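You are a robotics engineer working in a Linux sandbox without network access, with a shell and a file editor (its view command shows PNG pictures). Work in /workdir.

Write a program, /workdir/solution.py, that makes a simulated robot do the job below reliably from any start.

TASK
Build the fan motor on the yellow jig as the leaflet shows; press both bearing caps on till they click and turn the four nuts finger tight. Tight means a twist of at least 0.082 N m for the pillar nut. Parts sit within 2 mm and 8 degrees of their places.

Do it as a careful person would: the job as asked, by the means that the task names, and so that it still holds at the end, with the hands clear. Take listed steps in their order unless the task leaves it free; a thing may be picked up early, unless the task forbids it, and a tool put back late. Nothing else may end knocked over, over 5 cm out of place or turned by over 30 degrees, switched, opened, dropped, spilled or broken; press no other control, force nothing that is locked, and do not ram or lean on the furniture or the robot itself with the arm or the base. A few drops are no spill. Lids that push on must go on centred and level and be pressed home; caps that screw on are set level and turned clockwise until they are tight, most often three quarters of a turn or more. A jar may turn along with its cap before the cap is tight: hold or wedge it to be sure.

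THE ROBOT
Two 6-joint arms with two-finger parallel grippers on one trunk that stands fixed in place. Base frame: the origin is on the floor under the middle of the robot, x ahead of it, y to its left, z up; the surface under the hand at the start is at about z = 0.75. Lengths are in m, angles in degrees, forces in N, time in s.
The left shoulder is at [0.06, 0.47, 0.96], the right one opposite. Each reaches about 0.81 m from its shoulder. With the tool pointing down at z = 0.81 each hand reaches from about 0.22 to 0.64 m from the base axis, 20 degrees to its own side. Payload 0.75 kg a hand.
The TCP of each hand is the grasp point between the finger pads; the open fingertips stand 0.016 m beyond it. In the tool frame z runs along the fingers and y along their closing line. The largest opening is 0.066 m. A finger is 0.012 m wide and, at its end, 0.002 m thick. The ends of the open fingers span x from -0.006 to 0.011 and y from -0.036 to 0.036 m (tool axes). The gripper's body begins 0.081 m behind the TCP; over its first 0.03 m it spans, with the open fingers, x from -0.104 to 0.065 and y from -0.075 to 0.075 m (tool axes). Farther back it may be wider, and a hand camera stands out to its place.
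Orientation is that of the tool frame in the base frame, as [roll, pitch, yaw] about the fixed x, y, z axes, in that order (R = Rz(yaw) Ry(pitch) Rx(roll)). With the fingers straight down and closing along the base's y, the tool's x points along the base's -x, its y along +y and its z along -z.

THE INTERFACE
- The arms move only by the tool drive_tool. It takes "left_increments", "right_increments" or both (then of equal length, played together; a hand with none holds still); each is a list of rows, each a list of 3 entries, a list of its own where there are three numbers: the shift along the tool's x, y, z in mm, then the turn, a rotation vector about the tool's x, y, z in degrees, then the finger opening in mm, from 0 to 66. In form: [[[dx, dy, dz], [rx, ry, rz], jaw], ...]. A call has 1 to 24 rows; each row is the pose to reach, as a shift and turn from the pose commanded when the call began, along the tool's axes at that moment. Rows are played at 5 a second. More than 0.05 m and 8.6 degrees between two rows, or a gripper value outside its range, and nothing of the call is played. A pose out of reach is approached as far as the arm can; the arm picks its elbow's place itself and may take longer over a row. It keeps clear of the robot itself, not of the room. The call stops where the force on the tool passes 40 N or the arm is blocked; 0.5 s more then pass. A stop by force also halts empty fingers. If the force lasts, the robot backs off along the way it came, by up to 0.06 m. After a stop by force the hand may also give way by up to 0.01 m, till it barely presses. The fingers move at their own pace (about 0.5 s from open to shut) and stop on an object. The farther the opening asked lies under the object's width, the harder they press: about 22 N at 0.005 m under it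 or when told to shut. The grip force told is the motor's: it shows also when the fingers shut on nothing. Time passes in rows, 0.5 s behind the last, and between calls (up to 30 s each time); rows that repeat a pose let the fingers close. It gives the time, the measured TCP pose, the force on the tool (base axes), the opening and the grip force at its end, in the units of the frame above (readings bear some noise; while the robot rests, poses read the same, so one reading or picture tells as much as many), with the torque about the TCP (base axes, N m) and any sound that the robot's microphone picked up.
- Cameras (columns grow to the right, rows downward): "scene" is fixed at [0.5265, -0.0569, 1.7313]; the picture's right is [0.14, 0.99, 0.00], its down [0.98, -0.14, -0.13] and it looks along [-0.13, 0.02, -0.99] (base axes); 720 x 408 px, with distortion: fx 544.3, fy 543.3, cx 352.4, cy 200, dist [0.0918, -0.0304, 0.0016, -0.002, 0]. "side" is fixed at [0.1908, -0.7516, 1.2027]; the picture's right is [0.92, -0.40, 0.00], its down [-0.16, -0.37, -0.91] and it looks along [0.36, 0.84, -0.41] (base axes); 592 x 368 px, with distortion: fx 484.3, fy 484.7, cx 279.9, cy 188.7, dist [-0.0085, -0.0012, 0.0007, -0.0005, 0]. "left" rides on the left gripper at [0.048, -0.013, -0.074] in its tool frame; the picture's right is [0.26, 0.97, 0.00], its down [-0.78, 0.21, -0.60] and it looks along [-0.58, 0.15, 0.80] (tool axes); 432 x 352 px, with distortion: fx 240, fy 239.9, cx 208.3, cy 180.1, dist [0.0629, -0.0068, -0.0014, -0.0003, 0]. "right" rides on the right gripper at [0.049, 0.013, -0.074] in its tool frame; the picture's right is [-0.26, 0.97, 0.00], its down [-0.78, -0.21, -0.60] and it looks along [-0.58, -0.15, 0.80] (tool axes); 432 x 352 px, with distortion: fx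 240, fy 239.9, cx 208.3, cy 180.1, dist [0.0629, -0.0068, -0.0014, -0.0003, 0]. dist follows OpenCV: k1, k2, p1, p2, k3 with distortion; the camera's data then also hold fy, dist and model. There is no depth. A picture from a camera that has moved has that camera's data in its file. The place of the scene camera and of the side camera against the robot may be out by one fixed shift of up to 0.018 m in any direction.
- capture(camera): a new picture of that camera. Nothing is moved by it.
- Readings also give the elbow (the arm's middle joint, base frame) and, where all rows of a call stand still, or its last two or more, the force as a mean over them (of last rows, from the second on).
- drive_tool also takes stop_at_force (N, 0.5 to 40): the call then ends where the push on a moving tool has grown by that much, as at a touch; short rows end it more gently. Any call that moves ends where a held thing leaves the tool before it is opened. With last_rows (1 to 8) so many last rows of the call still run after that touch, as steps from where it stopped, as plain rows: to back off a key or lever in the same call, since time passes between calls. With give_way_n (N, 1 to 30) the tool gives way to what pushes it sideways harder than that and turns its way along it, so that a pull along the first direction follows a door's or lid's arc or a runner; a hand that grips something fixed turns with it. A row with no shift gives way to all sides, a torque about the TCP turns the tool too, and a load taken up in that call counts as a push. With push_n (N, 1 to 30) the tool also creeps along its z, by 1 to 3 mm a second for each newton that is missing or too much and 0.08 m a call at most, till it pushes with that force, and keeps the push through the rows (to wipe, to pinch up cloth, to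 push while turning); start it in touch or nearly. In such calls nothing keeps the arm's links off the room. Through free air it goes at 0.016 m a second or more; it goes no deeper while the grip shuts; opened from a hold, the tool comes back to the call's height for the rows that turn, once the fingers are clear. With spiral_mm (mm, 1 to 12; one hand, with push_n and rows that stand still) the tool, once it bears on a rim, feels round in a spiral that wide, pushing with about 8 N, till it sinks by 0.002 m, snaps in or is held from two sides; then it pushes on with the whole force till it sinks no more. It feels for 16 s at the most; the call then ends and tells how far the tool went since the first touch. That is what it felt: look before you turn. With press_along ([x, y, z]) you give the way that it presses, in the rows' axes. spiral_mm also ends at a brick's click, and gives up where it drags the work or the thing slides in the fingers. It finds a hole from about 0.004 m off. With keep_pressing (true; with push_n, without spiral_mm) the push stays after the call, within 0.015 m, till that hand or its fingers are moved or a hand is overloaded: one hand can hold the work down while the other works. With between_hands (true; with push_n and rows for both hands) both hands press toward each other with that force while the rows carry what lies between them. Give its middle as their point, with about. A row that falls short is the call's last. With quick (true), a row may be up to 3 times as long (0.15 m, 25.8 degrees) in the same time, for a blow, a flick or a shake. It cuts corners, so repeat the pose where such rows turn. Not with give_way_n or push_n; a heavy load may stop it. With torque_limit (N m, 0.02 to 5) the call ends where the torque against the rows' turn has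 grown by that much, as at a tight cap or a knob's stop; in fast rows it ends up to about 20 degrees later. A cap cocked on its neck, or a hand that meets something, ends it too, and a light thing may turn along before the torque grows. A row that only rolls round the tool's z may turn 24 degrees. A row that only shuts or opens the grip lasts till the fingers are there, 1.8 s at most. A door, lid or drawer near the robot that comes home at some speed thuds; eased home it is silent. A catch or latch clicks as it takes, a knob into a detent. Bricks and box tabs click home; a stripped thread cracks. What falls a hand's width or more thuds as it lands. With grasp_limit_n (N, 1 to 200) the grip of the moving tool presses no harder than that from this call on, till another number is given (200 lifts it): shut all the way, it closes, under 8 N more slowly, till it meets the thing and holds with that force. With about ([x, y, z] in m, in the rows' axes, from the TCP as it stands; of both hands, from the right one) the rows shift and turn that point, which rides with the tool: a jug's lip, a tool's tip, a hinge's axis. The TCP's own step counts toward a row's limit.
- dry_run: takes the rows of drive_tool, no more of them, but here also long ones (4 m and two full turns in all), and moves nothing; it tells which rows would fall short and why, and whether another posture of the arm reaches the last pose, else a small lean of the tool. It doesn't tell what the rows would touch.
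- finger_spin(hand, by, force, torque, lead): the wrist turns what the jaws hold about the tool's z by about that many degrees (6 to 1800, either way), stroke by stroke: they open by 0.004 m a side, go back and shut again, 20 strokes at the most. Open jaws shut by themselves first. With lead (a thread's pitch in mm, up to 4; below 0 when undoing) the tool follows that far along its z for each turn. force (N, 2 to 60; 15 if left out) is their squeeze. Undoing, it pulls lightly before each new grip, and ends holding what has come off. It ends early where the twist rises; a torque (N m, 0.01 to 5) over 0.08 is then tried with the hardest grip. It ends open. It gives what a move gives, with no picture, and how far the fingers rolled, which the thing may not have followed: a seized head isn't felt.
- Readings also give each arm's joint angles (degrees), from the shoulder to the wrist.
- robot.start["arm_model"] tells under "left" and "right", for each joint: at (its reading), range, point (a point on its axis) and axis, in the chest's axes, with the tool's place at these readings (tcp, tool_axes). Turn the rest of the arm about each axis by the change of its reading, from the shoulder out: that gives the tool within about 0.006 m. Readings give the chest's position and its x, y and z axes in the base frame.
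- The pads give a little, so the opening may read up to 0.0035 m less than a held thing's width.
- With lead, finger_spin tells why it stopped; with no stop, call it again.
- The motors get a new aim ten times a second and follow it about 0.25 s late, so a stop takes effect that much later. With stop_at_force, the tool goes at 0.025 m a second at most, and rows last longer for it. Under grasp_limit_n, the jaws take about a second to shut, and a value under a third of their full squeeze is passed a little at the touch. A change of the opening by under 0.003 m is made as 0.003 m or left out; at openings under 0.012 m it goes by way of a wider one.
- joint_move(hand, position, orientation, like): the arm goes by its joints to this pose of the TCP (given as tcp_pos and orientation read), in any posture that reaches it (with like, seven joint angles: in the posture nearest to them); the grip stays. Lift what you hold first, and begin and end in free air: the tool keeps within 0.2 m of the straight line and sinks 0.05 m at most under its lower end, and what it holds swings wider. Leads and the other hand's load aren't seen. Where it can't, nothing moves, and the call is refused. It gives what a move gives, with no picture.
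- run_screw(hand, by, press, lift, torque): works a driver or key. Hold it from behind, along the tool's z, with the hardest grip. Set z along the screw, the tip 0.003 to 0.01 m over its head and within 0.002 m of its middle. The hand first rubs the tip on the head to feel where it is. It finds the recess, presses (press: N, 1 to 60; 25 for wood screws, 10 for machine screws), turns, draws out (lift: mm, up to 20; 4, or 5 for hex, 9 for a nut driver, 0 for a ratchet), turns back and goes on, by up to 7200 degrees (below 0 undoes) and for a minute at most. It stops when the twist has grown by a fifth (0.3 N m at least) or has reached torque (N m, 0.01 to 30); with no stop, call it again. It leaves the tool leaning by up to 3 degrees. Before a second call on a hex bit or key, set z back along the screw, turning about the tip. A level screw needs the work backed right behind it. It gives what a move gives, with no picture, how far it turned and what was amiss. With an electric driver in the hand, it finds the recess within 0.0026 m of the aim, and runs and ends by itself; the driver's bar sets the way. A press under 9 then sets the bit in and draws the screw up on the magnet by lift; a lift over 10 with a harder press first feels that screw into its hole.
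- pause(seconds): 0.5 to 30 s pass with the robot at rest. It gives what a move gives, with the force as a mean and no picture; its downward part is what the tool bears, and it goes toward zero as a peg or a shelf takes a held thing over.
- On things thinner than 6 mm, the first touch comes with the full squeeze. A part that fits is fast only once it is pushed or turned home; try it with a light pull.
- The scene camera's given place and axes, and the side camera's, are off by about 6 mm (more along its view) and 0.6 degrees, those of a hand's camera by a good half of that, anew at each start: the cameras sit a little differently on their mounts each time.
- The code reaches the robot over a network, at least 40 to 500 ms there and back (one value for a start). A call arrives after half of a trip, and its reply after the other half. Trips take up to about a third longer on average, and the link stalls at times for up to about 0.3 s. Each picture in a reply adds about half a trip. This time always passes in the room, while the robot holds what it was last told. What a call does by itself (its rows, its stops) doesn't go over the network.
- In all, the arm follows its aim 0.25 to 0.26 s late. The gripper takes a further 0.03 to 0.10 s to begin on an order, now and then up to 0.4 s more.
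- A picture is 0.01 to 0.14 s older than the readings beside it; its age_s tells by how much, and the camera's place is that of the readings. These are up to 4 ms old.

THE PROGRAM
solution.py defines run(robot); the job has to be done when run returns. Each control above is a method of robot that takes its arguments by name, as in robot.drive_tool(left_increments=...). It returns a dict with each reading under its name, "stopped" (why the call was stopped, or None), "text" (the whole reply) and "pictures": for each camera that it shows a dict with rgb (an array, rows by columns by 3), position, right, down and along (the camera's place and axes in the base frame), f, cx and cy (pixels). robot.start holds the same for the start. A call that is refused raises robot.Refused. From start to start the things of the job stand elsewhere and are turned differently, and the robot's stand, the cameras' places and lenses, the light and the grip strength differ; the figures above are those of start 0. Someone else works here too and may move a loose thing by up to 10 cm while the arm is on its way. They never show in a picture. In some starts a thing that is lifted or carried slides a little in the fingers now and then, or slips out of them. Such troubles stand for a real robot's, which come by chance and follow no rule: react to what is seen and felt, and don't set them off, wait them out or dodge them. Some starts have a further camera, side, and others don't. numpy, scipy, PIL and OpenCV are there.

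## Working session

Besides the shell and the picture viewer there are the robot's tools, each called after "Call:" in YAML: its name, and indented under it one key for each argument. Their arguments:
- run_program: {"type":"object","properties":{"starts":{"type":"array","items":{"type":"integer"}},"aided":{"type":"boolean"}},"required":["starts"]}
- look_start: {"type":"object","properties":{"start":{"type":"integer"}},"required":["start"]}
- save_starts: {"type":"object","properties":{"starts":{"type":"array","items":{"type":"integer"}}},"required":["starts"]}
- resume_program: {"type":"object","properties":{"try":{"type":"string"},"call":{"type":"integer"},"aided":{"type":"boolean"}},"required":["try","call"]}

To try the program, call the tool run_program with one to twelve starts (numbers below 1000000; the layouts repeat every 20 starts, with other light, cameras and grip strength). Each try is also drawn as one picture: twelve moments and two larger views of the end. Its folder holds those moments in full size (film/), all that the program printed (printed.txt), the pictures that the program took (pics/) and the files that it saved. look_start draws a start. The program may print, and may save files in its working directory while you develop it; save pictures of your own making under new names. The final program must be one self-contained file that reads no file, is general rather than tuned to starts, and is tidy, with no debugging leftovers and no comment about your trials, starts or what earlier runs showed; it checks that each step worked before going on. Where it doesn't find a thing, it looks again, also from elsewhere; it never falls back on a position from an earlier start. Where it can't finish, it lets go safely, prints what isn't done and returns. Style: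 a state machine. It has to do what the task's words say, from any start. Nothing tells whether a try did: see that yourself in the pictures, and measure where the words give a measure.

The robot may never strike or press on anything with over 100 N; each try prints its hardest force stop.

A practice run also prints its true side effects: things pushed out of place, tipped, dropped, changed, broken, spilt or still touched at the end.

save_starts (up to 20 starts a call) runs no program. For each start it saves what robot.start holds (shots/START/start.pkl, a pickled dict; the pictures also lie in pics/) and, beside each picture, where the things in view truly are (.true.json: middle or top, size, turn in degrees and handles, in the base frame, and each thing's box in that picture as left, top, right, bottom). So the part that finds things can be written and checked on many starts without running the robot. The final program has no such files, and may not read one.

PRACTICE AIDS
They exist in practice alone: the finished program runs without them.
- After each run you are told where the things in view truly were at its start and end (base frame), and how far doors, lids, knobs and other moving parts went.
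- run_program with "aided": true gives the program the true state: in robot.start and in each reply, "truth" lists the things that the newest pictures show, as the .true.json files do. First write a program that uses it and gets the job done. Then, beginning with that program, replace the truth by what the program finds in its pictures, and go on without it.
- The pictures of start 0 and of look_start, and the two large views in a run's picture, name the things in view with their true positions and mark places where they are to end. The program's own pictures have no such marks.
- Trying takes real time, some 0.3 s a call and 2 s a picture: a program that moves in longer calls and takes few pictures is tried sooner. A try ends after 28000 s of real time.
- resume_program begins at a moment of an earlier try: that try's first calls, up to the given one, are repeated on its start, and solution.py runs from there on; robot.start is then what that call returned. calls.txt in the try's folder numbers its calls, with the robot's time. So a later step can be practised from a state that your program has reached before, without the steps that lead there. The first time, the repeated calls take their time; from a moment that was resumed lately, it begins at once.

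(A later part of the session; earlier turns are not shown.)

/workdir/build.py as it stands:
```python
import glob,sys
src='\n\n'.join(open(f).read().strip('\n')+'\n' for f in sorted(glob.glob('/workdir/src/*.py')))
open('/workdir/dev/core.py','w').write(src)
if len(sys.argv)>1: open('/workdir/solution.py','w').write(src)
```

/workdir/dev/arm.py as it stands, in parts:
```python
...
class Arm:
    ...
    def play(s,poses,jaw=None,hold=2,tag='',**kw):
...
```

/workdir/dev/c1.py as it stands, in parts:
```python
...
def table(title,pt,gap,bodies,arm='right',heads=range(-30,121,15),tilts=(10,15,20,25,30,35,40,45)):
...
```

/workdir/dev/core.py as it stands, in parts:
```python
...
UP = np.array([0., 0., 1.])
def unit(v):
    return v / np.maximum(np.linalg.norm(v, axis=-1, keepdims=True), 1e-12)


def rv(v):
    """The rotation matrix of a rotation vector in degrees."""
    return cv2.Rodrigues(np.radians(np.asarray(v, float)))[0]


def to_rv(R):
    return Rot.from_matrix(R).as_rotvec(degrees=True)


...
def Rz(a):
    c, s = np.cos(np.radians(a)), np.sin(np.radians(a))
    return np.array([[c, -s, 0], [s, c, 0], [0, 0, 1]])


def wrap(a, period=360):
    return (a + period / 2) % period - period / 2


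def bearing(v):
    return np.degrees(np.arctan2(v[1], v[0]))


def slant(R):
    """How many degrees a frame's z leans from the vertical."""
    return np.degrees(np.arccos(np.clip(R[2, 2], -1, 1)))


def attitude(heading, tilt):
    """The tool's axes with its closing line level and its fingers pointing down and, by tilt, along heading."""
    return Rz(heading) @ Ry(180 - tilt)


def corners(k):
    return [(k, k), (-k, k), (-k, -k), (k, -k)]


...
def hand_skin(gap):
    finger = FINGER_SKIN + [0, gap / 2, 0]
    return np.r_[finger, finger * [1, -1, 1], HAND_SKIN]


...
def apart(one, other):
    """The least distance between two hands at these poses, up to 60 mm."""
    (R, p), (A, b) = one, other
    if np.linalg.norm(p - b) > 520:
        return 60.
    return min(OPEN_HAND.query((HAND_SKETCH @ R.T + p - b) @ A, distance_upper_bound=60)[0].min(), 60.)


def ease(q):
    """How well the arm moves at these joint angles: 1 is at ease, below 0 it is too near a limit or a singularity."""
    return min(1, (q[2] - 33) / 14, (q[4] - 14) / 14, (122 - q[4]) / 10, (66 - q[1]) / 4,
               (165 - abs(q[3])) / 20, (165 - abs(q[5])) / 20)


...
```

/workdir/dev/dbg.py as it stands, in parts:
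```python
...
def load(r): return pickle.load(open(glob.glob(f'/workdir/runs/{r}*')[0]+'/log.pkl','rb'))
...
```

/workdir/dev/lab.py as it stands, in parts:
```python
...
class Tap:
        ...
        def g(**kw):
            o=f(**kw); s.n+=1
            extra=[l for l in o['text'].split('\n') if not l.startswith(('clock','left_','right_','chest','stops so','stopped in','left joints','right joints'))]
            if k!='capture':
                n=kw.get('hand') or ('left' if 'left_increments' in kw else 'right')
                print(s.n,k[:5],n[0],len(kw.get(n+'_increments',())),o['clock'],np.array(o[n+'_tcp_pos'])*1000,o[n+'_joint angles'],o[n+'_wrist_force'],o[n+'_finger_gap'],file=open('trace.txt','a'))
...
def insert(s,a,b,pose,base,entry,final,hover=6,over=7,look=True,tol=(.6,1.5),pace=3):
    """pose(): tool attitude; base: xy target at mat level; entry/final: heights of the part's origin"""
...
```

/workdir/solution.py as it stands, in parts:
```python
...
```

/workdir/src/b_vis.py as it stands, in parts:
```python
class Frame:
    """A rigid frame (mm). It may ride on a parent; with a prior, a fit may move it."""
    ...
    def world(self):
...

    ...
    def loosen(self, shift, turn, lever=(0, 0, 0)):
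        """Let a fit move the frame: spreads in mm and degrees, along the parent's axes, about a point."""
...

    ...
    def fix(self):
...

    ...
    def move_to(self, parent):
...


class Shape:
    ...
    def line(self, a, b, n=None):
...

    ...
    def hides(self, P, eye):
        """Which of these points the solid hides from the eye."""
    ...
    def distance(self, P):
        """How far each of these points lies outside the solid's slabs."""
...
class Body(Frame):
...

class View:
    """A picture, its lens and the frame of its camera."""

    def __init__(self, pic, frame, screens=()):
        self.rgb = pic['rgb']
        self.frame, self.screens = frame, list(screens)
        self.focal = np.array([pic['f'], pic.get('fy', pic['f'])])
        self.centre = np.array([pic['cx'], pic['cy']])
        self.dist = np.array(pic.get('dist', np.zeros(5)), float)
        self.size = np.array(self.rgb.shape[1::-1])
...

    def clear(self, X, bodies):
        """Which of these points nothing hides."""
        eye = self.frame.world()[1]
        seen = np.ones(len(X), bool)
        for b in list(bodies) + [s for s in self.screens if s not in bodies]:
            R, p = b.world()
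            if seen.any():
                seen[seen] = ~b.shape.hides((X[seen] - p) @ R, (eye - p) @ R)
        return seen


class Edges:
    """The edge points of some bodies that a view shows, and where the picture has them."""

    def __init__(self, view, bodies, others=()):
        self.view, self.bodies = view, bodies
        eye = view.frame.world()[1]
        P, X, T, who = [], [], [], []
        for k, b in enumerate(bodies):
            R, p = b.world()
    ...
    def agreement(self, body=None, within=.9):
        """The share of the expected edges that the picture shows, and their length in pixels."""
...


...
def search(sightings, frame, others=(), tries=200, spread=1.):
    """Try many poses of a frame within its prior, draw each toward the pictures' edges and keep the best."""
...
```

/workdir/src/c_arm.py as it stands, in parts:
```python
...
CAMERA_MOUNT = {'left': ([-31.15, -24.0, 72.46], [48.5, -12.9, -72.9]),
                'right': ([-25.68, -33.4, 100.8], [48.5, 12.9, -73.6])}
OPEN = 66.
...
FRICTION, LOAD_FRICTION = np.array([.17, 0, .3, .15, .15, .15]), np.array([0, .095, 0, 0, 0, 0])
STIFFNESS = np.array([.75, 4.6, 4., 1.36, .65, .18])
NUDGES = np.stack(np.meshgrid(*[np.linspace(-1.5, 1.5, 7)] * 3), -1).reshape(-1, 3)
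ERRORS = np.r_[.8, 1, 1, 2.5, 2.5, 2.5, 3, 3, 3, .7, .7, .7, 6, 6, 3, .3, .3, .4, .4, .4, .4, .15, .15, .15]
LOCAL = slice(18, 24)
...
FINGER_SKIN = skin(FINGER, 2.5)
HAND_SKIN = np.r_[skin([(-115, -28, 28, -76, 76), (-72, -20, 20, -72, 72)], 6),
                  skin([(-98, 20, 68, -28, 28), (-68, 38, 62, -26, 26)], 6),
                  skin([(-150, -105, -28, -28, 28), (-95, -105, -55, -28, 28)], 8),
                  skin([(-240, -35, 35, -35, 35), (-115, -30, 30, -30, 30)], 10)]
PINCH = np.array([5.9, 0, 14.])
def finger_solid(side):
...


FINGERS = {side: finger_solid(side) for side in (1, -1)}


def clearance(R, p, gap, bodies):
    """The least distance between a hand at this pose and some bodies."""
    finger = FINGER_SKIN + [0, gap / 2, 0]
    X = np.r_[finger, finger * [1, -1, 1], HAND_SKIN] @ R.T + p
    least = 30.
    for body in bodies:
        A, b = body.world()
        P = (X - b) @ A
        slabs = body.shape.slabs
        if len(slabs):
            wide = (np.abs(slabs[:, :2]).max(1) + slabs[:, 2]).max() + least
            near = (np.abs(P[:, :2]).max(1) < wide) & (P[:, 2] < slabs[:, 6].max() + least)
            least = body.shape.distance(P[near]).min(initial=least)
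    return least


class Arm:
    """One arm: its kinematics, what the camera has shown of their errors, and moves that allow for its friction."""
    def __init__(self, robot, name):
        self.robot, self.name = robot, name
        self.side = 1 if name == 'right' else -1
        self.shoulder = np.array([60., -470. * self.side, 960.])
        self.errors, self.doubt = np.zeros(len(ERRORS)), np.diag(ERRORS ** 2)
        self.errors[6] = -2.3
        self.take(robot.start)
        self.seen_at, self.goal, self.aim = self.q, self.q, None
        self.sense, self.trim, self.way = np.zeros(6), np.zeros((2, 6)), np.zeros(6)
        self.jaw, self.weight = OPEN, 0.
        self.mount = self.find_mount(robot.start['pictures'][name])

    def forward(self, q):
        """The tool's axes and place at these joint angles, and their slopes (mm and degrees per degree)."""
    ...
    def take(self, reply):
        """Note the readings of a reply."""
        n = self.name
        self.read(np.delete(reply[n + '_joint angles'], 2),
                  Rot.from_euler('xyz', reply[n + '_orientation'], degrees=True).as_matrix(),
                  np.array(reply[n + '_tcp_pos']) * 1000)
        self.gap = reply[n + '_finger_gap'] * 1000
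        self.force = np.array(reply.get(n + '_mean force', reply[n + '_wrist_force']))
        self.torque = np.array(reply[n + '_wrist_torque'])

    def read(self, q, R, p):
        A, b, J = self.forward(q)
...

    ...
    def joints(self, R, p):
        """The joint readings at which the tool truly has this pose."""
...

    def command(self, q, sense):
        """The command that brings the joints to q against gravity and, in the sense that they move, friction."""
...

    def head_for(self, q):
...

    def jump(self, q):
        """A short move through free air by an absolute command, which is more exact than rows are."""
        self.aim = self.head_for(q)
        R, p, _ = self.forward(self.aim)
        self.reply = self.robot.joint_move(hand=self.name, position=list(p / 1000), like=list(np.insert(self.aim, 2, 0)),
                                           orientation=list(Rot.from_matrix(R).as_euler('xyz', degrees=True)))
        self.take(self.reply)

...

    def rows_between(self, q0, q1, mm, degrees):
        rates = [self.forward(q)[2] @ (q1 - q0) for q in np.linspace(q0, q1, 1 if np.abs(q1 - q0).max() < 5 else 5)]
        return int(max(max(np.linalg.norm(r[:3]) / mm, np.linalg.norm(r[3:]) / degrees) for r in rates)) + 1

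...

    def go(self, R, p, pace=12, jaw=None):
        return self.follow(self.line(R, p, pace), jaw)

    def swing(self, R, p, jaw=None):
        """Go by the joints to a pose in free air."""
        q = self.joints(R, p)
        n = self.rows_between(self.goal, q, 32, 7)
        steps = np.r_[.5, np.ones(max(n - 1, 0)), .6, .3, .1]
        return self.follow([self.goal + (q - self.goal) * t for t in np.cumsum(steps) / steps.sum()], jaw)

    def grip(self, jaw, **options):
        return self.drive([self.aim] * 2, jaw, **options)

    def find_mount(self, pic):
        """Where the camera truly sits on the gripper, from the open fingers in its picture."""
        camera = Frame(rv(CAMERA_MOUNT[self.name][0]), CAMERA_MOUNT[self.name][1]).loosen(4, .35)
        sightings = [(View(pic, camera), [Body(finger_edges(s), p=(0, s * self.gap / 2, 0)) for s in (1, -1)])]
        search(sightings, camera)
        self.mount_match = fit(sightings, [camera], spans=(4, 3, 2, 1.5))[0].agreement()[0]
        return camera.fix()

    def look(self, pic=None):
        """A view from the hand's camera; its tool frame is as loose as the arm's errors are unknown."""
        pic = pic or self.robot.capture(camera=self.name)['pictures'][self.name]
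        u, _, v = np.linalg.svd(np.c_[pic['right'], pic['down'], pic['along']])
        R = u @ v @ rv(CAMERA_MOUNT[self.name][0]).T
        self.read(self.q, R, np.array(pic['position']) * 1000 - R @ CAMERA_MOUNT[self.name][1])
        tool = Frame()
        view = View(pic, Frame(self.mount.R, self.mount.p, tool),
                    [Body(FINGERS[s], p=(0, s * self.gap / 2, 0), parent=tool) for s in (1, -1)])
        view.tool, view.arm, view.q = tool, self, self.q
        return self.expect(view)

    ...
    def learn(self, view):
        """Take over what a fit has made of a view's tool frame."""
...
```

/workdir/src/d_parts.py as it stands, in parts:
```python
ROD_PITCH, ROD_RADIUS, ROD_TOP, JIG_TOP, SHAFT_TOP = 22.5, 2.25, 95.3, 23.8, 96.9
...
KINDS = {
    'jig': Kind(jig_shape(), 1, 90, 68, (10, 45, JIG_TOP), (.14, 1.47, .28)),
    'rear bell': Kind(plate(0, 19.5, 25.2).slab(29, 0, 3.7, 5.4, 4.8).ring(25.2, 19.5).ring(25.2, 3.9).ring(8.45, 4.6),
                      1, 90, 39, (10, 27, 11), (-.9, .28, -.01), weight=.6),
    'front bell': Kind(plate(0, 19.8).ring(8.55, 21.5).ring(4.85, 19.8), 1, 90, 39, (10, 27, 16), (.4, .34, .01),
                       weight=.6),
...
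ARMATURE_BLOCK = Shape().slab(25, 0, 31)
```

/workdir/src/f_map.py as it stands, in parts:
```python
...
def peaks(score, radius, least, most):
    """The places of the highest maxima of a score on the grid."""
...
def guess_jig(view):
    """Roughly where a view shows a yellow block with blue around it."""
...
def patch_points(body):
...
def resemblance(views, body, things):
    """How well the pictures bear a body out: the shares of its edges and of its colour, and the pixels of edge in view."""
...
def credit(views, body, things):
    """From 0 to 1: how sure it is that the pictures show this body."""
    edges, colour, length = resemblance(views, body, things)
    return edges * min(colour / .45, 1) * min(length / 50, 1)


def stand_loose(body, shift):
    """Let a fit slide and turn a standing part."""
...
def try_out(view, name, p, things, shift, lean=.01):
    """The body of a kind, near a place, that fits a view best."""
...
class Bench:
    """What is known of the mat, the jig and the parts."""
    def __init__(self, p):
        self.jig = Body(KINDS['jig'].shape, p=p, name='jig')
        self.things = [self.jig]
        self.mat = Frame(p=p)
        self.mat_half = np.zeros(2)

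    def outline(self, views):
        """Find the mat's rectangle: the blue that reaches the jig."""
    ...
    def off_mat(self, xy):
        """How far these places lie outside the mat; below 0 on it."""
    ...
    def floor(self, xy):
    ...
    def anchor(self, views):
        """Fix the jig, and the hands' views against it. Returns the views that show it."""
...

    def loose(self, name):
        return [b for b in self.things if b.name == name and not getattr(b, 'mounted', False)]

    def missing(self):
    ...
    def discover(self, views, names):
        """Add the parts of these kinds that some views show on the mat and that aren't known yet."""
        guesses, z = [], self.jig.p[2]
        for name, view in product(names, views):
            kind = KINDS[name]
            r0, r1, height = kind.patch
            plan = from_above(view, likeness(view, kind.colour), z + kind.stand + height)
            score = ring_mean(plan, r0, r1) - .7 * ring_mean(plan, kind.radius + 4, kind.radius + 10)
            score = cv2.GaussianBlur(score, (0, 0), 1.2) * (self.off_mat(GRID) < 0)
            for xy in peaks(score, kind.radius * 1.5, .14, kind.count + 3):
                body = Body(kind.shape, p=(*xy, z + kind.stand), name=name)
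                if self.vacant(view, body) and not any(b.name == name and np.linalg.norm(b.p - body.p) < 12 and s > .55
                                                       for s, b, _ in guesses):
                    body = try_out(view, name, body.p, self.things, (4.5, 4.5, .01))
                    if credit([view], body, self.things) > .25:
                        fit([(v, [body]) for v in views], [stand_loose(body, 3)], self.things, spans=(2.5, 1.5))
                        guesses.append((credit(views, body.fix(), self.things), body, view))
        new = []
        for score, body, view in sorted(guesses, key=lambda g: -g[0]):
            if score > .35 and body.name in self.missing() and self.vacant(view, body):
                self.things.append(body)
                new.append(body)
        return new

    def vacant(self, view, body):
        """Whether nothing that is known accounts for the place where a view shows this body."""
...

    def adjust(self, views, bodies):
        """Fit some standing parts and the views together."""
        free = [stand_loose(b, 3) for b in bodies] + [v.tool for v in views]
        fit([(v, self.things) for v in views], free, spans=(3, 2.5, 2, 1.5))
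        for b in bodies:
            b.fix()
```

```bash
cd /workdir; grep -v '!!' runs/038_start9/printed.txt | cut -c1-150 | sed -n '12,60p'; grep -v '!!' runs/032_start9/printed.txt | cut -c1-170 | head -30; tail -n +3 runs/032_start9/solution.py | cut -c1-250
```

```text
597 both hov 0.81/0.92 0.68/0.51 sur [0.05 0.09 0.27] slid [0.04 0.03 0.12] [-0.12  0.34 -0.08] at [-23.3  -23.36  98.  ] [ -0.28   0.59 100.1 ]
sunk [-0.04  0.5  91.85] [ 2.  -0.4  5.1]
600 both on 0.81/0.89 0.68/0.65 sur [-0.2   0.19  0.12] slid [-0.01 -0.1   0.33] [ 0.26  0.72 -0.23] at [-22.98 -22.77  91.46] [  0.13  -0.03 100.5 ]
SAVED on 600
0 gap 11.3 [-2.7  2.1 87.4] [-3.6 -3.4 -1.8] [0.12 0.   0.02] -0.06 back [-2.4 -1.3 90.4] 0.01 0.23
   nut [-0.2  -0.02 90.9 ] 99.0 765.8
1 gap 11.3 [-1.1  1.5 91. ] [-4.9 -4.8  0.8] [ 0.06 -0.05 -0.01] -0.28 back [-0.1 -0.5 90.3] -0.03 0.23
2 gap 11.3 [-0.7  1.2 90.6] [-2.9 -3.4  0. ] [ 0.16 -0.04  0.04] -0.54 back [-0.8 -0.6 90.6] -0.01 0.26
3 gap 11.3 [-0.5  1.4 90.7] [-4.2 -4.6  0.2] [ 0.13 -0.02  0.07] -0.2 back [-0.1 -0.3 91.1] 0.04 -0.13
   nut [-0.01 -0.03 90.28] 99.0 799.4
4 gap 11.3 [-0.7  1.4 91. ] [-3.7 -4.   0.1] [0.11 0.01 0.04] -0.19 back [-0.1 -1.6 89.8] 0.01 0.23
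5 gap 11.3 [-1.4  1.7 89.6] [-6.3 -5.8  1.7] [ 0.1  -0.04  0.05] -0.39 back [-0.5 -1.3 88.7] -0.02 0.04
6 gap 11.3 [-1.4  1.7 88.8] [-3.9 -4.5  0.5] [ 0.16 -0.02  0.  ] -0.17 back [ 0.4 -0.6 89.1] -0.04 0.53
   nut [ 0.05 -0.   89.38] 99.0 831.9
7 gap 11.3 [-0.3  1.5 88.7] [-5.3 -4.9  0.5] [ 0.08 -0.08  0.05] -0.34 back [-0.6 -1.2 89.4] -0.02 0.09
8 gap 11.3 [-0.9  1.6 88.8] [-5.4 -4.9  2.6] [0.08 0.02 0.03] -0.34 back [-0.6 -0.2 88.5] 0.04 0.09
9 gap 11.3 [ 0.2  1.1 88.3] [-5.4 -5.2  2.3] [ 0.12 -0.03  0.02] -0.48 back [ 0.3 -1.5 86.8] -0.02 0.11
   nut [ 0.07 -0.   88.57] 99.0 865.2
10 gap 11.3 [-1.4  1.7 87. ] [-4.2 -4.5  0.2] [ 0.14 -0.11  0.04] -0.19 back [ 0.9 -0.1 88.1] -0.03 0.17
11 gap 11.3 [-0.2  1.4 87.9] [-4.5 -4.8 -0.1] [ 0.11 -0.11  0.07] -0.41 back [ 0.1 -0.7 87.5] -0.04 0.39
12 gap 11.3 [-0.3  1.3 87.8] [-1.8 -4.1 -0.4] [ 0.1  -0.07  0.06] -0.55 back [ 0.1  0.3 86.5] -0.01 0.28
   nut [-0.   -0.04 87.73] 99.0 898.2
13 gap 11.3 [ 0.5  0.9 86.5] [-1.3 -2.2 -0.6] [0.11 0.   0.04] -0.34 back [-0.5  0.2 86.7] 0.02 0.5
14 gap 11.3 [ 0.7  0.8 87. ] [-1.8 -3.  -0.4] [ 0.14 -0.06  0.06] -0.2 back [ 0.5 -0.9 86.5] -0.04 0.13
15 gap 11.3 [-0.8  1.4 86.5] [-3.5 -4.8  1.6] [0.12 0.01 0.06] -0.51 back [-0.6 -1.1 86.5] -0.04 -0.1
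   nut [ 0.17 -0.05 86.93] 99.0 931.0
16 gap 11.3 [-0.5  1.5 86.5] [-3.1 -4.5  0.6] [ 0.13 -0.06  0.04] -0.2 back [-0.  -1.2 86.1] -0.07 0.05
17 gap 11.3 [-0.8  1.4 85.7] [-3.2 -3.6  1. ] [ 0.09 -0.07  0.17] -0.83 back [-0.7 -1.2 84.8] 0.0 0.17
SAVED near 684
18 gap 12.7 [-1.7  1.6 85.4] [-4.1 -3.6  0.3] [ 0.11 -0.12  0.11] -0.47 back [ 0.1 -0.8 86. ] -0.02 0.37
   nut [ 0.1  -0.08 86.29] 136.0 963.0
19 gap 12.7 [-1.8  1.9 85.9] [-4.5 -4.1  0.4] [ 0.13 -0.03  0.11] -0.59 back [-0.3  0.3 85.8] 0.0 0.12
20 gap 13.0 [-1.7  1.7 85.7] [-3.8 -3.9  0.6] [ 0.06 -0.05  0.08] -0.32 back [-0.  -1.4 84.9] 0.01 0.32
21 gap 13.0 [-1.3  1.6 85.3] [-3.6 -4.1  1.3] [ 0.14 -0.01  0.09] -0.53 back [-0.8 -1.  84.3] -0.04 0.32
   nut [ 0.1  -0.12 86.36] 133.0 995.8
22 gap 13.0 [-1.3  1.4 85.1] [-5.  -3.8  0.9] [ 0.11 -0.03  0.07] -0.71 back [-0.1 -0.5 84.4] -0.01 0.04
23 gap 13.0 [-2.4  2.  84.8] [-4.2 -4.5  0.3] [ 0.1  -0.05  0.08] -0.26 back [-1.5 -1.2 84.6] -0.05 0.03
24 gap 13.0 [ 0.7  1.  85.1] [-5.1 -4.7  0.5] [ 0.18 -0.07  0.09] -0.54 back [-0.5 -1.  84.7] 0.0 0.04
   nut [ 0.07 -0.1  86.3 ] 131.0 1029.1
25 gap 13.0 [ 0.   1.1 84.6] [-3.6 -4.9  1.5] [ 0.11 -0.02  0.08] -0.39 back [ 0.1 -1.1 84.6] -0.06 0.2
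26 gap 13.0 [-0.4  1.  84.9] [-4.2 -4.4  0.2] [ 0.08 -0.01  0.1 ] -0.58 back [-0.3  0.6 84.5] 0.0 0.23
27 gap 13.0 [-0.3  1.2 85. ] [-5.  -4.2  0. ] [ 0.07 -0.03  0.11] -0.99 back [ 0.  -0.6 83.9] 0.02 0.01
   nut [ 0.02 -0.08 86.33] 129.0 1062.1
SAVED end 731
204 see pre 0.66 surprise [-0.04 -0.02 -0.07] [ 0.08 -0.01 -0.03] ('armature', np.float64(0.76))
207 settle 1 [-0.62  0.08 -1.2 ]
gap 7.0 22.0 [-0.89  0.49  2.65]
210 see up 0.64 surprise [ 0.06  0.08 -0.12] [-0.   -0.03  0.03] ('armature', np.float64(0.75))
in hand [53.62  0.   59.33] [53.01  0.31 58.99] [-0.09 -0.69  0.19]
210 up err [ 0.63 -0.2   1.82] [ 0.06 -0.3   0.03] dq [ 0.05 -0.12 -0.1  -0.22 -0.13  0.12] F [ 1.3 -1.1 -5.8] gap 7.0
212 over err [ 1.47 -1.36 -0.39] [ 0.   -0.38 -0.29] dq [-0.03  0.47 -0.68  0.08 -0.01 -0.5 ] F [-6.1  6.5 -2.8] gap 7.0
214 both over 0.71/0.70 0.77/0.75 sur [-0.08 -0.09 -0.27] slid [ 0.13  0.16 -0.09] [-0.01  0.06  0.13] at [  2.83  -1.91 139.3 ] [ 0.14 -0.37  2.83]
215 in err [ 0.07 -2.78  0.17] [-0.11 -0.6  -0.19] dq [ 0.23  0.33 -0.42 -0.49 -0.4   0.14] F [ 0.9 -0.5 -1.2] gap 7.0
217 both in 0.73/0.62 0.80/0.82 sur [ 0.11 -0.19  0.02] slid [ 0.12 -0.12 -0.07] [ 0.09  0.17 -0.06] at [ 1.6  -3.54 91.64] [-0.05 -0.4   2.86]
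SAVED over 217
223 settle 3 [-0.31 -0.36 -0.42]
225 both hov 0.73/0.61 0.79/0.82 sur [-0.08  0.19 -0.08] slid [-0.01  0.03 -0.04] [ 0.01 -0.02  0.03] at [ 0.61 -1.42 76.06] [-0.3  -0.28  3.05]
226 down [-0.29 -0.54 64.37] want 64 [0.3 0.6 0.1]
227 home [ 0.13 -1.22 42.76] want 42 [ 1.   1.2 -0.2]
True
229 both down 0.73/0.58 0.78/0.75 sur [-0.06  0.    0.08] slid [ 0.05 -0.17 -0.32] [ 0.09  0.49 -0.1 ] at [ 0.65 -1.68 42.29] [ 0.07 -0.03  2.88]
SAVED end 229
def run(robot):
    s=resume(robot,'031','stator'); L,R,W=s.L,s.R,s.W; J=W['jig'].p
    L.go(L.pose(L.goal)[0],np.r_[L.pose()[1][:2],935],pace=20)
    b=pick(s,L,'armature',-55,48,66,8,x=5.9,lift=50,weight=2.,tol=(1,1.5)); s.err(L,'up')
    base=np.r_[W['capL'].p[:2],J[2]]; T=lambda z:(level(b,-52),base+z*UP-level(b,-52)@b.p)
    L.go(L.pose(L.goal)[0],np.r_[L.pose()[1][:2],T(140)[1][2]],pace=20); L.go(*T(140),pace=20); s.err(L,'over'); both(s,L,b,'over',((1,.4,1),(2,4,2)))
    L.go(*T(92),pace=10); s.err(L,'in'); both(s,L,b,'in'); s.save('over')
    ok=insert(s,L,b,lambda:level(b,-52),base,72,42,hover=5,over=8,tol=(.5,1.5)); print(ok)
    both(s,L,b,'down'); s.save()
```

```bash
cd /workdir; python - <<'E'
s=open('src/f_map.py').read()
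s=s.replace("""            for xy in peaks(score, kind.radius * 1.5, .14, kind.count + 3):
                body = Body(kind.shape, p=(*xy, z + kind.stand), name=name)
                if self.vacant(view, body) and not any(b.name == name and np.linalg.norm(b.p - body.p) < 12 and s > .55
                                                       for s, b, _ in guesses):
""","""            bodies = [Body(kind.shape, p=(*xy, z + kind.stand), name=name) for xy in peaks(score, kind.radius * 1.5, .14, 14)]
            for body in [b for b in bodies if self.vacant(view, b)][:kind.count + 2]:
                if not any(b.name == name and np.linalg.norm(b.p - body.p) < 12 and s > .55 for s, b, _ in guesses):
""")
s=s.replace("return edges * min(colour / .45, 1) * min(length / 50, 1)","return edges * min(colour / .4, 1) ** .7 * min(length / 50, 1)")
s=s.replace("""        new = []
        for score, body, view in sorted(guesses, key=lambda g: -g[0]):
            if score > .35 and body.name in self.missing() and self.vacant(view, body):
                self.things.append(body)
                new.append(body)
        return new
""","""        for score, body, view in sorted(guesses, key=lambda g: -g[0]):
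            if score > .42 and body.name in self.missing() and self.vacant(view, body):
                self.things.append(body)
""")
s=s.replace("""    def loose(self, name):
        return [b for b in self.things if b.name == name and not getattr(b, 'mounted', False)]
""","""    def loose(self, name=None):
        return [b for b in self.things if b not in self.built and b.parent is None and name in (None, b.name)]

    def obstacles(self, but=None):
        return [b for b in self.things + self.stands if b.parent is None and b is not but]

    def forget(self, views, least):
        \"\"\"Drop the loose parts that aren't where these views should show them.\"\"\"
        for body in self.loose():
            if resemblance(views, body, self.things)[2] > 40 and credit(views, body, self.things) < least:
                self.things.remove(body)
""")
s=s.replace("        self.things = [self.jig]\n","        self.things, self.built, self.stands = [self.jig], [self.jig], []\n")
s=s[:s.index("    def adjust(self")]+'''    def adjust(self, views):
        """Fit the loose parts and some views together."""
        bodies = [stand_loose(b, 3) for b in self.loose()]
        fit([(v, self.things) for v in views], bodies + [v.tool for v in views], spans=(3, 2.5, 2, 1.5))
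        for b in bodies:
            b.fix()

    def complete(self, views):
        """Look for the missing parts, the large ones first."""
        for least in (10, 0, 0):
            self.discover(views, [name for name in self.missing() if KINDS[name].radius > least])
'''
open('src/f_map.py','w').write(s)

s=open('src/c_arm.py').read()
s=s.replace('''def clearance(R, p, gap, bodies):
    """The least distance between a hand at this pose and some bodies."""
    finger = FINGER_SKIN + [0, gap / 2, 0]
    X = np.r_[finger, finger * [1, -1, 1], HAND_SKIN] @ R.T + p
    least = 30.
    for body in bodies:
        A, b = body.world()
        P = (X - b) @ A
        slabs = body.shape.slabs
        if len(slabs):
            wide = (np.abs(slabs[:, :2]).max(1) + slabs[:, 2]).max() + least
            near = (np.abs(P[:, :2]).max(1) < wide) & (P[:, 2] < slabs[:, 6].max() + least)
            least = body.shape.distance(P[near]).min(initial=least)
    return least


''','''def hand_skin(gap, load=None):
    """Points on a hand and on what it holds, in the tool's frame."""
    finger = FINGER_SKIN + [0, gap / 2, 0]
    held = np.zeros((0, 3))
    if load is not None:
        held = np.r_[load.shape.points, [[0, 0, load.shape.slabs[:, 5].min()]]] @ load.R.T + load.p
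    return np.r_[finger, finger * [1, -1, 1], HAND_SKIN, held]


def clearance(R, p, points, bodies, least=25.):
    """The least distance between some bodies and these points of a hand at a pose."""
    X = points @ R.T + p
    for body in bodies:
        A, b = body.world()
        slabs = body.shape.slabs
        if X[:, 2].min() < b[2] + slabs[:, 6].max() + 40 * (1 - A[2, 2]) + least:
            P = (X - b) @ A
            wide = (np.abs(slabs[:, :2]).max(1) + slabs[:, 2]).max() + least
            near = (np.abs(P[:, 0]) < wide) & (np.abs(P[:, 1]) < wide) & (P[:, 2] < slabs[:, 6].max() + least)
            least = body.shape.distance(P[near]).min(initial=least)
    return least


class Trouble(Exception):
    """Something hasn't gone as it should."""


''')
s=s.replace("ERRORS = np.r_[.8, 1, 1, 2.5, 2.5, 2.5, 3, 3, 3, .7, .7, .7, 6, 6, 3, .3, .3, .4,","ERRORS = np.r_[.8, 1, 1, 2.5, 2.5, 2.5, 3, 3, 3, .7, .7, .7, 11, 11, 4, .3, .3, 1,")
s=s.replace("        self.jaw, self.weight = OPEN, 0.\n","        self.jaw, self.load, self.weight, self.clicks = OPEN, None, 0., 0\n")
s=s.replace("        self.take(robot.start)\n        self.seen_at, self.goal, self.aim = self.q, self.q, None\n        self.sense, self.trim, self.way = np.zeros(6), np.zeros((2, 6)), np.zeros(6)\n        self.jaw, self.load, self.weight, self.clicks = OPEN, None, 0., 0\n",
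"        self.jaw, self.load, self.weight, self.clicks = OPEN, None, 0., 0\n        self.take(robot.start)\n        self.seen_at = self.goal = self.aim = self.q\n        self.sense, self.trim, self.way = np.zeros(6), np.zeros((2, 6)), np.zeros(6)\n")
s=s.replace("        self.torque = np.array(reply[n + '_wrist_torque'])\n","        self.torque = np.array(reply[n + '_wrist_torque'])\n        self.clicks += any(sound in str(reply.get('heard')) for sound in ('snap', 'click'))\n")
a=s.index("    def jump(self, q):"); b=s.index("    def rows_between(")
s=s[:a]+'''    def strain(self, q):
        """How far the shoulder's command has to lead it to raise the arm here."""
        return (q - self.command(q, -np.ones(6)))[1] - self.trim[0, 1]

    def jump(self, q):
        """A short move through free air by an absolute command, which is more exact than rows are."""
        aim = self.head_for(q)
        R, p, _ = self.forward(aim)
        try:
            self.take(self.robot.joint_move(hand=self.name, position=list(p / 1000), like=list(np.insert(aim, 2, 0)),
                                            orientation=list(Rot.from_matrix(R).as_euler('xyz', degrees=True))))
            self.aim = aim
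        except self.robot.Refused:
            self.follow([q])

    def halt(self):
        """Stay where the arm has got to."""
        self.goal, self.aim, self.sense = self.q, self.q, np.zeros(6)
        self.jump(self.q)

    def way_down(self, q, height, point):
        """The joints' travel that sinks a point by this height, with a slight turn so that no joint stands still."""
        R, _, J = self.forward(q)
        ways = np.c_[-height * UP - np.cross(np.radians(NUDGES), R @ point), NUDGES] @ np.linalg.inv(J).T
        lively = np.minimum(np.abs(ways) / [.25, .4, .5, .7, .7, .3], 1).min(1)
        return ways[np.argmax(lively - .15 * np.linalg.norm(NUDGES, axis=1))]

    def settle(self, R, p, across, along, point=PINCH, height=8):
        """Come down on a pose, again if need be, till a point of the tool is this near to its place. Returns the miss."""
        if np.linalg.norm(self.pose()[1] - p) > height + 8:
            self.go(R, p + (height + 3) * UP, pace=10)
        shift = np.zeros(3)
        for k in range(4):
            q = self.joints(R, p + shift)
            way = self.way_down(q, height, point)
            self.jump(q - way)
            self.jump(q)
            A, b = self.pose()
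            miss = A @ point + b - R @ point - p
            if np.hypot(*miss[:2]) < across and abs(miss[2]) < along:
                break
            self.trim[(self.sense > 0) * 1, range(6)] += np.clip(self.q - q, -.5, .5) * .3
            self.trim = np.clip(self.trim, -.7, .7)
            shift -= np.clip(miss, -4, 4) * (.65 if k == 0 else .35)
        self.way = way / height
        return miss

    def sink(self, depth):
        """Go on down the way that the arm has settled, so that no joint turns back."""
        self.follow([self.goal + self.way * d for d in np.linspace(0, depth, int(depth / 3) + 2)[1:]])

    def drive(self, aims, jaws=None, **options):
        """Play joint commands, one a row."""
        jaws = np.broadcast_to(self.jaw if jaws is None else jaws, len(aims))
        for k in range(0, len(aims), 24):
            A, b, _ = self.forward(self.aim)
            poses = [self.forward(q)[:2] for q in aims[k:k + 24]]
            rows = [[list(A.T @ (p - b)), list(to_rv(A.T @ R)), float(jaw)] for (R, p), jaw in zip(poses, jaws[k:])]
            reply = self.robot.drive_tool(**{self.name + '_increments': rows}, **options)
            self.take(reply)
            self.aim, self.jaw = aims[k + len(rows) - 1], rows[-1][2]
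            if reply['stopped'] or np.abs(self.q - self.aim).max() > 9:
                self.halt()
                raise Trouble(f'the {self.name} arm stopped short: {reply["stopped"]}')

    def follow(self, path, jaws=None, **options):
        """Go through these joint readings, one a row, with each joint's friction taken up ahead of it."""
        aims = [self.head_for(q) for q in path]
        rows, openings, last = [], [], self.aim
        for q, jaw in zip(aims, np.broadcast_to(self.jaw if jaws is None else jaws, len(aims))):
            n = self.rows_between(last, q, 44, 7.5)
            rows += [last + (q - last) * (k + 1) / n for k in range(n)]
            openings += [jaw] * n
            last = q
        self.drive(rows, openings, **options)

'''+s[b:]
a=s.index("    def go(self"); b=s.index("    def find_mount(")
s=s[:a]+'''    def go(self, R, p, pace=12, jaw=None):
        self.follow(self.line(R, p, pace), jaw)

    def swing(self, q0, q1):
        """Joint readings along a steady turn of the joints, slowing toward the end."""
        steps = np.r_[.5, np.ones(self.rows_between(q0, q1, 32, 7) - 1), .6, .3, .1]
        return [q0 + (q1 - q0) * t for t in np.cumsum(steps) / steps.sum()]

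    def grip(self, jaw, **options):
        self.drive([self.aim] * 2, jaw, **options)

'''+s[b:]
s=s.replace("        self.mount_match = fit(sightings, [camera], spans=(4, 3, 2, 1.5))[0].agreement()[0]\n","        fit(sightings, [camera], spans=(4, 3, 2, 1.5))\n")
s=s.replace('''        tool = Frame()
        view = View(pic, Frame(self.mount.R, self.mount.p, tool),
                    [Body(FINGERS[s], p=(0, s * self.gap / 2, 0), parent=tool) for s in (1, -1)])
''','''        tool = Frame()
        view = View(pic, Frame(self.mount.R, self.mount.p, tool), fingers(tool, self.gap))
''')
s=s.replace('''FINGERS = {side: finger_solid(side) for side in (1, -1)}

''','''FINGERS = {side: finger_solid(side) for side in (1, -1)}


def fingers(tool, gap):
    return [Body(FINGERS[s], p=(0, s * gap / 2, 0), parent=tool) for s in (1, -1)]

''')
open('src/c_arm.py','w').write(s)
E
git init -q . 2>/dev/null; cp dev/lab.py dev/lab_old.py
cat > src/e_plan.py <<'E'
class Step(NamedTuple):
    """A step of the leaflet. Heights are those of the part's underside over the mat."""
    name: str
    hand: str
    tilts: tuple
    grip: tuple
    width: float
    stages: tuple
    low: float
    rest: float
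    at: tuple = (0, 0)


RODS, SHAFT = ('jig', ROD_TOP, .55), 139.5
ROD_ORDER = [(ROD_PITCH * x, ROD_PITCH * y) for x, y in ((1, 1), (1, -1), (-1, 1), (-1, -1))]
STEPS = [
    Step('rear bell', 'right', (22, 28, 35), (10, 5.9), 58.1, (RODS,), 21.5, 23.8),
    Step('bush', 'left', (37, 40), (7.2, 7.8), 14.5, (('rear bell', 28, .5),), 25.5, 27.5),
    Step('felt', 'left', (37, 40), (5.8, 7.8), 22.8, (('bush', 38, .5),), 29, 29.5),
    Step('cap', 'left', (37, 40), (10, 7), 29.4, (('rear bell', 37.2, .55),), 28, 28.6),
    Step('stator', 'right', (48, 50), (11, 5.9), 58.1, (RODS,), 41.3, 43.2),
    Step('armature', 'left', (48, 44), (66, 5.9), 7.1, (('rear bell', 72, .5),), 40, 42.6),
    Step('spacer', 'left', (41, 45), (7, 7), 15, (('armature', SHAFT, .5),), 64, 65),
    Step('front bell', 'right', (28, 35), (10, 5.9), 58.1, (('armature', SHAFT - 16, .8), RODS), 61, 63.3),
    Step('bush', 'right', (28, 35, 41), (5, 7), 14.5, (('armature', SHAFT, .4),), 81.3, 83.6),
    Step('felt', 'right', (28, 35, 41), (4, 7), 22.8, (('armature', SHAFT, 1.5), ('bush', 94.2, .5)), 83, 85.4),
    Step('cap', 'right', (28, 35, 41), (7, 7), 29.4, (('armature', SHAFT, .8), ('bush', 93, .55)), 82.5, 84.2),
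    *[Step('washer', 'right', (22, 28, 34, 40), (-.5, 7.5), 12.8, (RODS,), 88, 83.6, at) for at in ROD_ORDER],
    *[Step('nut', 'right', (25, 30, 35, 40, 45), (13, 5.9), 12.2, (RODS,), 89, 86.2, at) for at in ROD_ORDER],
]
TIP = 16.1
OPEN_HAND = cKDTree(hand_skin(OPEN))
HAND_SKETCH = OPEN_HAND.data[np.unique((OPEN_HAND.data // 14).astype(int), axis=0, return_index=True)[1]]


def apart(one, other):
    """The least distance between two hands at these poses, up to 60 mm."""
    (R, p), (A, b) = one, other
    if np.linalg.norm(p - b) > 520:
        return 60.
    return min(OPEN_HAND.query((HAND_SKETCH @ R.T + p - b) @ A, distance_upper_bound=60)[0].min(), 60.)


def ease(q):
    """How well the arm moves at these joint angles: 1 is at ease, below 0 it is too near a limit or a singularity."""
    return min(1, (q[2] - 33) / 14, (q[4] - 14) / 14, (122 - q[4]) / 10, (66 - q[1]) / 4,
               (165 - abs(q[3])) / 20, (165 - abs(q[5])) / 20)


def grasp_pose(step, point, heading, tilt):
    """The tool's pose with the fingertips on a step's part that stands at a point."""
    R = attitude(heading, tilt)
    return R, point + step.grip[0] * UP - R @ [step.grip[1], 0, TIP]


def rate_grasp(arm, step, point, heading, tilt, hands, bodies, ups):
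    """How good a grasp is for the arm and for the room round the fingers, also some way above: 1 at best, below 0 bad."""
    R, p = grasp_pose(step, point, heading, tilt)
    score = min(ease(arm.joints(R, p + up * UP)) for up in (ups[0], ups[-1]))
    for hand, up in product(hands, ups):
        if score > -.3:
            score = min(score, (clearance(R, p + up * UP, hand, bodies, 6) + 1) / 6)
    return score


def best_heading(arm, step, point, yaw, tilt, gaps, bodies, ups):
    """The best of the headings from which an arm can hold a part at a point, with its score."""
    ahead, period = bearing(point - arm.shoulder), KINDS[step.name].period
    headings = ahead + wrap(yaw + np.arange(0, 360, period or 5) - ahead)
    hands = [hand_skin(min(gap, OPEN)) for gap in gaps]
    return max((rate_grasp(arm, step, point, h, tilt, hands, bodies, ups) - abs(h - ahead) / 400, h)
               for h in headings if abs(h - ahead) < 75)


def widest_stroke(arm, step, point, tilt, bodies):
    """The widest clockwise sweep of headings over which an arm can turn a nut: its span and its first heading."""
    hands, best, span = [hand_skin(gap) for gap in (step.width - 1, step.width + 8)], (0, 0), -5
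    for h in bearing(point - arm.shoulder) + np.arange(-80, 81, 5):
        span = span + 5 if rate_grasp(arm, step, point, h, tilt, hands, bodies, (-1, 6)) > .3 else -5
        if span > best[0] and best[0] < 120:
            best = span, h
    return best


def upright(part, heading, yaw):
    """The tool's axes that hold a part upright, at about this heading and, if the part is square, at this yaw."""
    up = part.R[:, 2]
    y = unit(np.array([0, 1., 0]) - up * up[1])
    R = Rz(heading) @ np.array([np.cross(y, up), y, up])
    return Rz(wrap(yaw - bearing(R @ part.R[:, 0]), 90)) @ R if KINDS[part.name].period == 90 else R


def vantage(arm, point, heading, tilt, height=235):
    """The pose from which a hand's camera, at this height over a point, sees it clear of the fingers."""
    R = attitude(heading, tilt)
    ray = R @ arm.mount.R @ [0, -.3, 1]
    return R, point + ray * height / ray[2] - R @ arm.mount.p


def lookout(arm, parts, worker, bodies):
    """A pose from which a hand's camera sees some parts from the side while the other hand goes through its poses."""
    X = np.concatenate([patch_points(part) for part in parts])
    X[:, 2] += max(0, parts[0].shape.slabs[:, 6].min() - KINDS[parts[0].name].patch[2])
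    point, eye, (A, b) = X.mean(0), arm.mount.p, worker[0]
    across = unit((point - A @ eye - b)[:2])
    choices = []
    for heading, tilt, away, dip in product(bearing(point - arm.shoulder) + np.arange(-50, 51, 10), (15, 25, 35, 45, 55),
                                            (140, 160, 185, 220), (0, 12, 22)):
        R = attitude(heading, tilt)
        ray = R @ arm.mount.R @ [0, -np.sin(np.radians(dip)), np.cos(np.radians(dip))]
        choices.append((away / 60 + 2 * abs(unit(ray[:2]) @ across) + abs(ray[2] + .5) * 2 + dip / 60,
                        R, point - ray * away - R @ eye))
    best, screens = (np.inf, None, None), bodies + fingers(Frame(A, b), 2 * KINDS[parts[0].name].radius)
    for cost, R, p in sorted(choices, key=lambda c: c[0]):
        if (cost < best[0] and ease(arm.joints(R, p)) > .2 and all(apart((R, p), pose) > 20 for pose in worker)
                and clearance(R, p, OPEN_HAND.data, bodies) > 20):
            hidden = 1 - unhidden(X, R @ eye + p, screens + fingers(Frame(R, p), OPEN)).mean()
            best = min(best, (cost + 3 * hidden, R, p), key=lambda c: c[0])
    return best[1:] if best[1] is not None else None
E
python - <<'E'
s=open('/workdir/src/b_vis.py').read()
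a=s.index("    def clear(self, X, bodies):"); b=s.index("class Edges:")
s=s[:a]+'''    def clear(self, X, bodies):
        return unhidden(X, self.frame.world()[1], list(bodies) + [s for s in self.screens if s not in bodies])


'''+s[b:]
s=s.replace('''class View:
''','''def unhidden(X, eye, bodies):
    """Which of these points none of the bodies hides from the eye."""
    seen = np.ones(len(X), bool)
    for b in bodies:
        R, p = b.world()
        if seen.any():
            seen[seen] = ~b.shape.hides((X[seen] - p) @ R, (eye - p) @ R)
    return seen


class View:
''')
open('/workdir/src/b_vis.py','w').write(s)
E
cat > src/g_job.py <<'E'
MOST_STRAIN = 3.15
THREAD_PITCH, FINGER_TIGHT = .8, .082


class State(Enum):
    SURVEY = auto()
    CHOOSE = auto()
    FIND = auto()
    PICK = auto()
    HAND_OVER = auto()
    FIT = auto()
    CHECK = auto()
    PRESS = auto()
    TIGHTEN = auto()
    NEXT = auto()
    RECOVER = auto()
    FINISH = auto()


class Plan(NamedTuple):
    score: float
    arm: Arm
    part: Body
    tilt: float
    take: float
    give: float
    spot: np.ndarray = None


def require(condition, otherwise):
    if not condition:
        raise Trouble(otherwise)


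class Hands:
    """The two arms at the bench: seeing, and moving clear of the things and of each other."""

    def __init__(self, robot):
        self.robot, self.bench = robot, None
        self.arms = [Arm(robot, 'left'), Arm(robot, 'right')]

    def other(self, arm):
        return self.arms[arm is self.arms[0]]

    def see(self, arms, *loose):
        """Take pictures with these hands, and fit the hands and some loosened bodies to them."""
        views = [arm.look() for arm in arms]
        tools = {arm: Frame(*arm.pose()) for arm in self.arms} | {view.arm: view.tool for view in views}
        things = self.bench.things
        for arm, tool in tools.items():
            if arm.load:
                arm.load.parent = tool
        for view in views:
            view.screens += fingers(tools[self.other(view.arm)], self.other(view.arm).gap)
            marks = [(view, [b for b in things if b.parent is None and b not in loose])]
            search(marks, view.tool, things, tries=60)
            fit(marks, [view.tool], things, spans=(3, 2))
        for body in loose:
            search([(view, [body]) for view in views], body, things, tries=100)
        fit([(view, things) for view in views], [view.tool for view in views] + list(loose), spans=(3, 2, 1.5))
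        for view in views:
            view.arm.learn(view)
        for body in loose:
            body.fix()
        return views

    def room(self, arm, pose, hand):
        """How far a hand at a pose is from the things and from the mat."""
        R, p = pose
        return min(clearance(R, p, hand, self.bench.obstacles(), 15), (hand @ R[2]).min() + p[2] - self.bench.jig.p[2] - 4)

    def route(self, arm, R, p, jaw):
        """Joint readings up, across and down to a pose, as three lists."""
        A, b = arm.pose(arm.goal)
        hands = [hand_skin(arm.gap, arm.load)] + ([] if arm.load else [hand_skin(jaw)])
        for z in max(b[2], p[2]) + np.arange(0, 200, 10):
            start, end = np.r_[b[:2], z], np.r_[p[:2], z]
            q0, q1 = arm.joints(A, start), arm.joints(R, end)
            way = np.linspace(q0, q1, arm.rows_between(q0, q1, 12, 5) + 1)
            if all(self.room(arm, arm.pose(q), hand) > 11 for q in way for hand in hands):
                break
        return (arm.line(A, start, 14) if z > b[2] + 1 else [], arm.swing(q0, q1),
                arm.line(R, p, 18, (R, end)) if z > p[2] + 1 else [])

    def travel(self, arm, R, p, jaw=None, alone=False):
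        """Go to a pose over the things; the other hand gives way first if it has to."""
        jaw = arm.jaw if jaw is None else jaw
        up, across, down = self.route(arm, R, p, jaw)
        if not alone:
            self.make_room(arm, [arm.pose(q) for q in up + across + down])
        arm.follow(up + across + down, [arm.jaw] * len(up) + [jaw] * len(across + down))

    def make_room(self, arm, poses):
        other = self.other(arm)
        there = other.pose()
        if not other.load and min(apart(pose, there) for pose in poses) < 14:
            self.withdraw(other)

    def withdraw(self, arm):
        """Draw a hand back to its own side."""
        z = self.bench.jig.p[2]
        self.travel(arm, attitude(30 * arm.side, 25), np.array([400, -250 * arm.side, z + 180]), OPEN, alone=True)

    def back_off(self, arm):
        """Rise from a part that has been let go, to where the camera sees it."""
        R, p = arm.pose(arm.goal)
        arm.go(R, p + 20 * UP, pace=7)
        self.travel(arm, R, p + 25 * UP - 70 * R[:, 2], OPEN)

    def watch(self, arm, parts, worker):
        """Bring a hand's camera to where it sees these parts while the other hand works."""
        pose = lookout(arm, parts, worker, self.bench.obstacles())
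        if pose is None:
            self.withdraw(arm)
        elif np.linalg.norm(pose[1] - arm.pose()[1]) > 12 or np.linalg.norm(to_rv(pose[0] @ arm.pose()[0].T)) > 4:
            self.travel(arm, *pose, OPEN)

    def lift(self, arm, height):
        """Raise what a hand has gripped; far out, where the shoulder is too weak for it, by the other joints."""
        R, p = arm.pose(arm.goal)
        if arm.strain(arm.goal) < MOST_STRAIN:
            arm.go(R, p + height * UP, pace=8)
            if arm.q[1] < arm.goal[1] + 1.5:
                return
            arm.halt()
        inward, hand = bearing(arm.shoulder - p), hand_skin(arm.gap, arm.load)
        paths = [self.hauling(arm, inward + turn) for turn in (0, -20, 20)]
        path = max(paths, key=lambda path: min(min(self.room(arm, arm.pose(q), hand) for q in path[4:]), 8))
        self.make_room(arm, [arm.pose(q) for q in path])
        arm.follow(path)

    @staticmethod
    def hauling(arm, direction):
        """Joint readings up and then along a direction, with the shoulder still and the hand yawing instead."""
        (R, p), yaw, path = arm.pose(arm.goal), 0, []
        for shift in [7.5 * UP] * 4 + [Rz(direction) @ [7.5, 0, 0]] * 16:
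            p = p + shift
            while arm.joints(Rz(yaw) @ R, p)[1] < arm.goal[1] and abs(yaw) < 70:
                yaw -= .25 * arm.side
            path.append(arm.joints(Rz(yaw) @ R, p))
            path[-1][1] = arm.goal[1]
        return path

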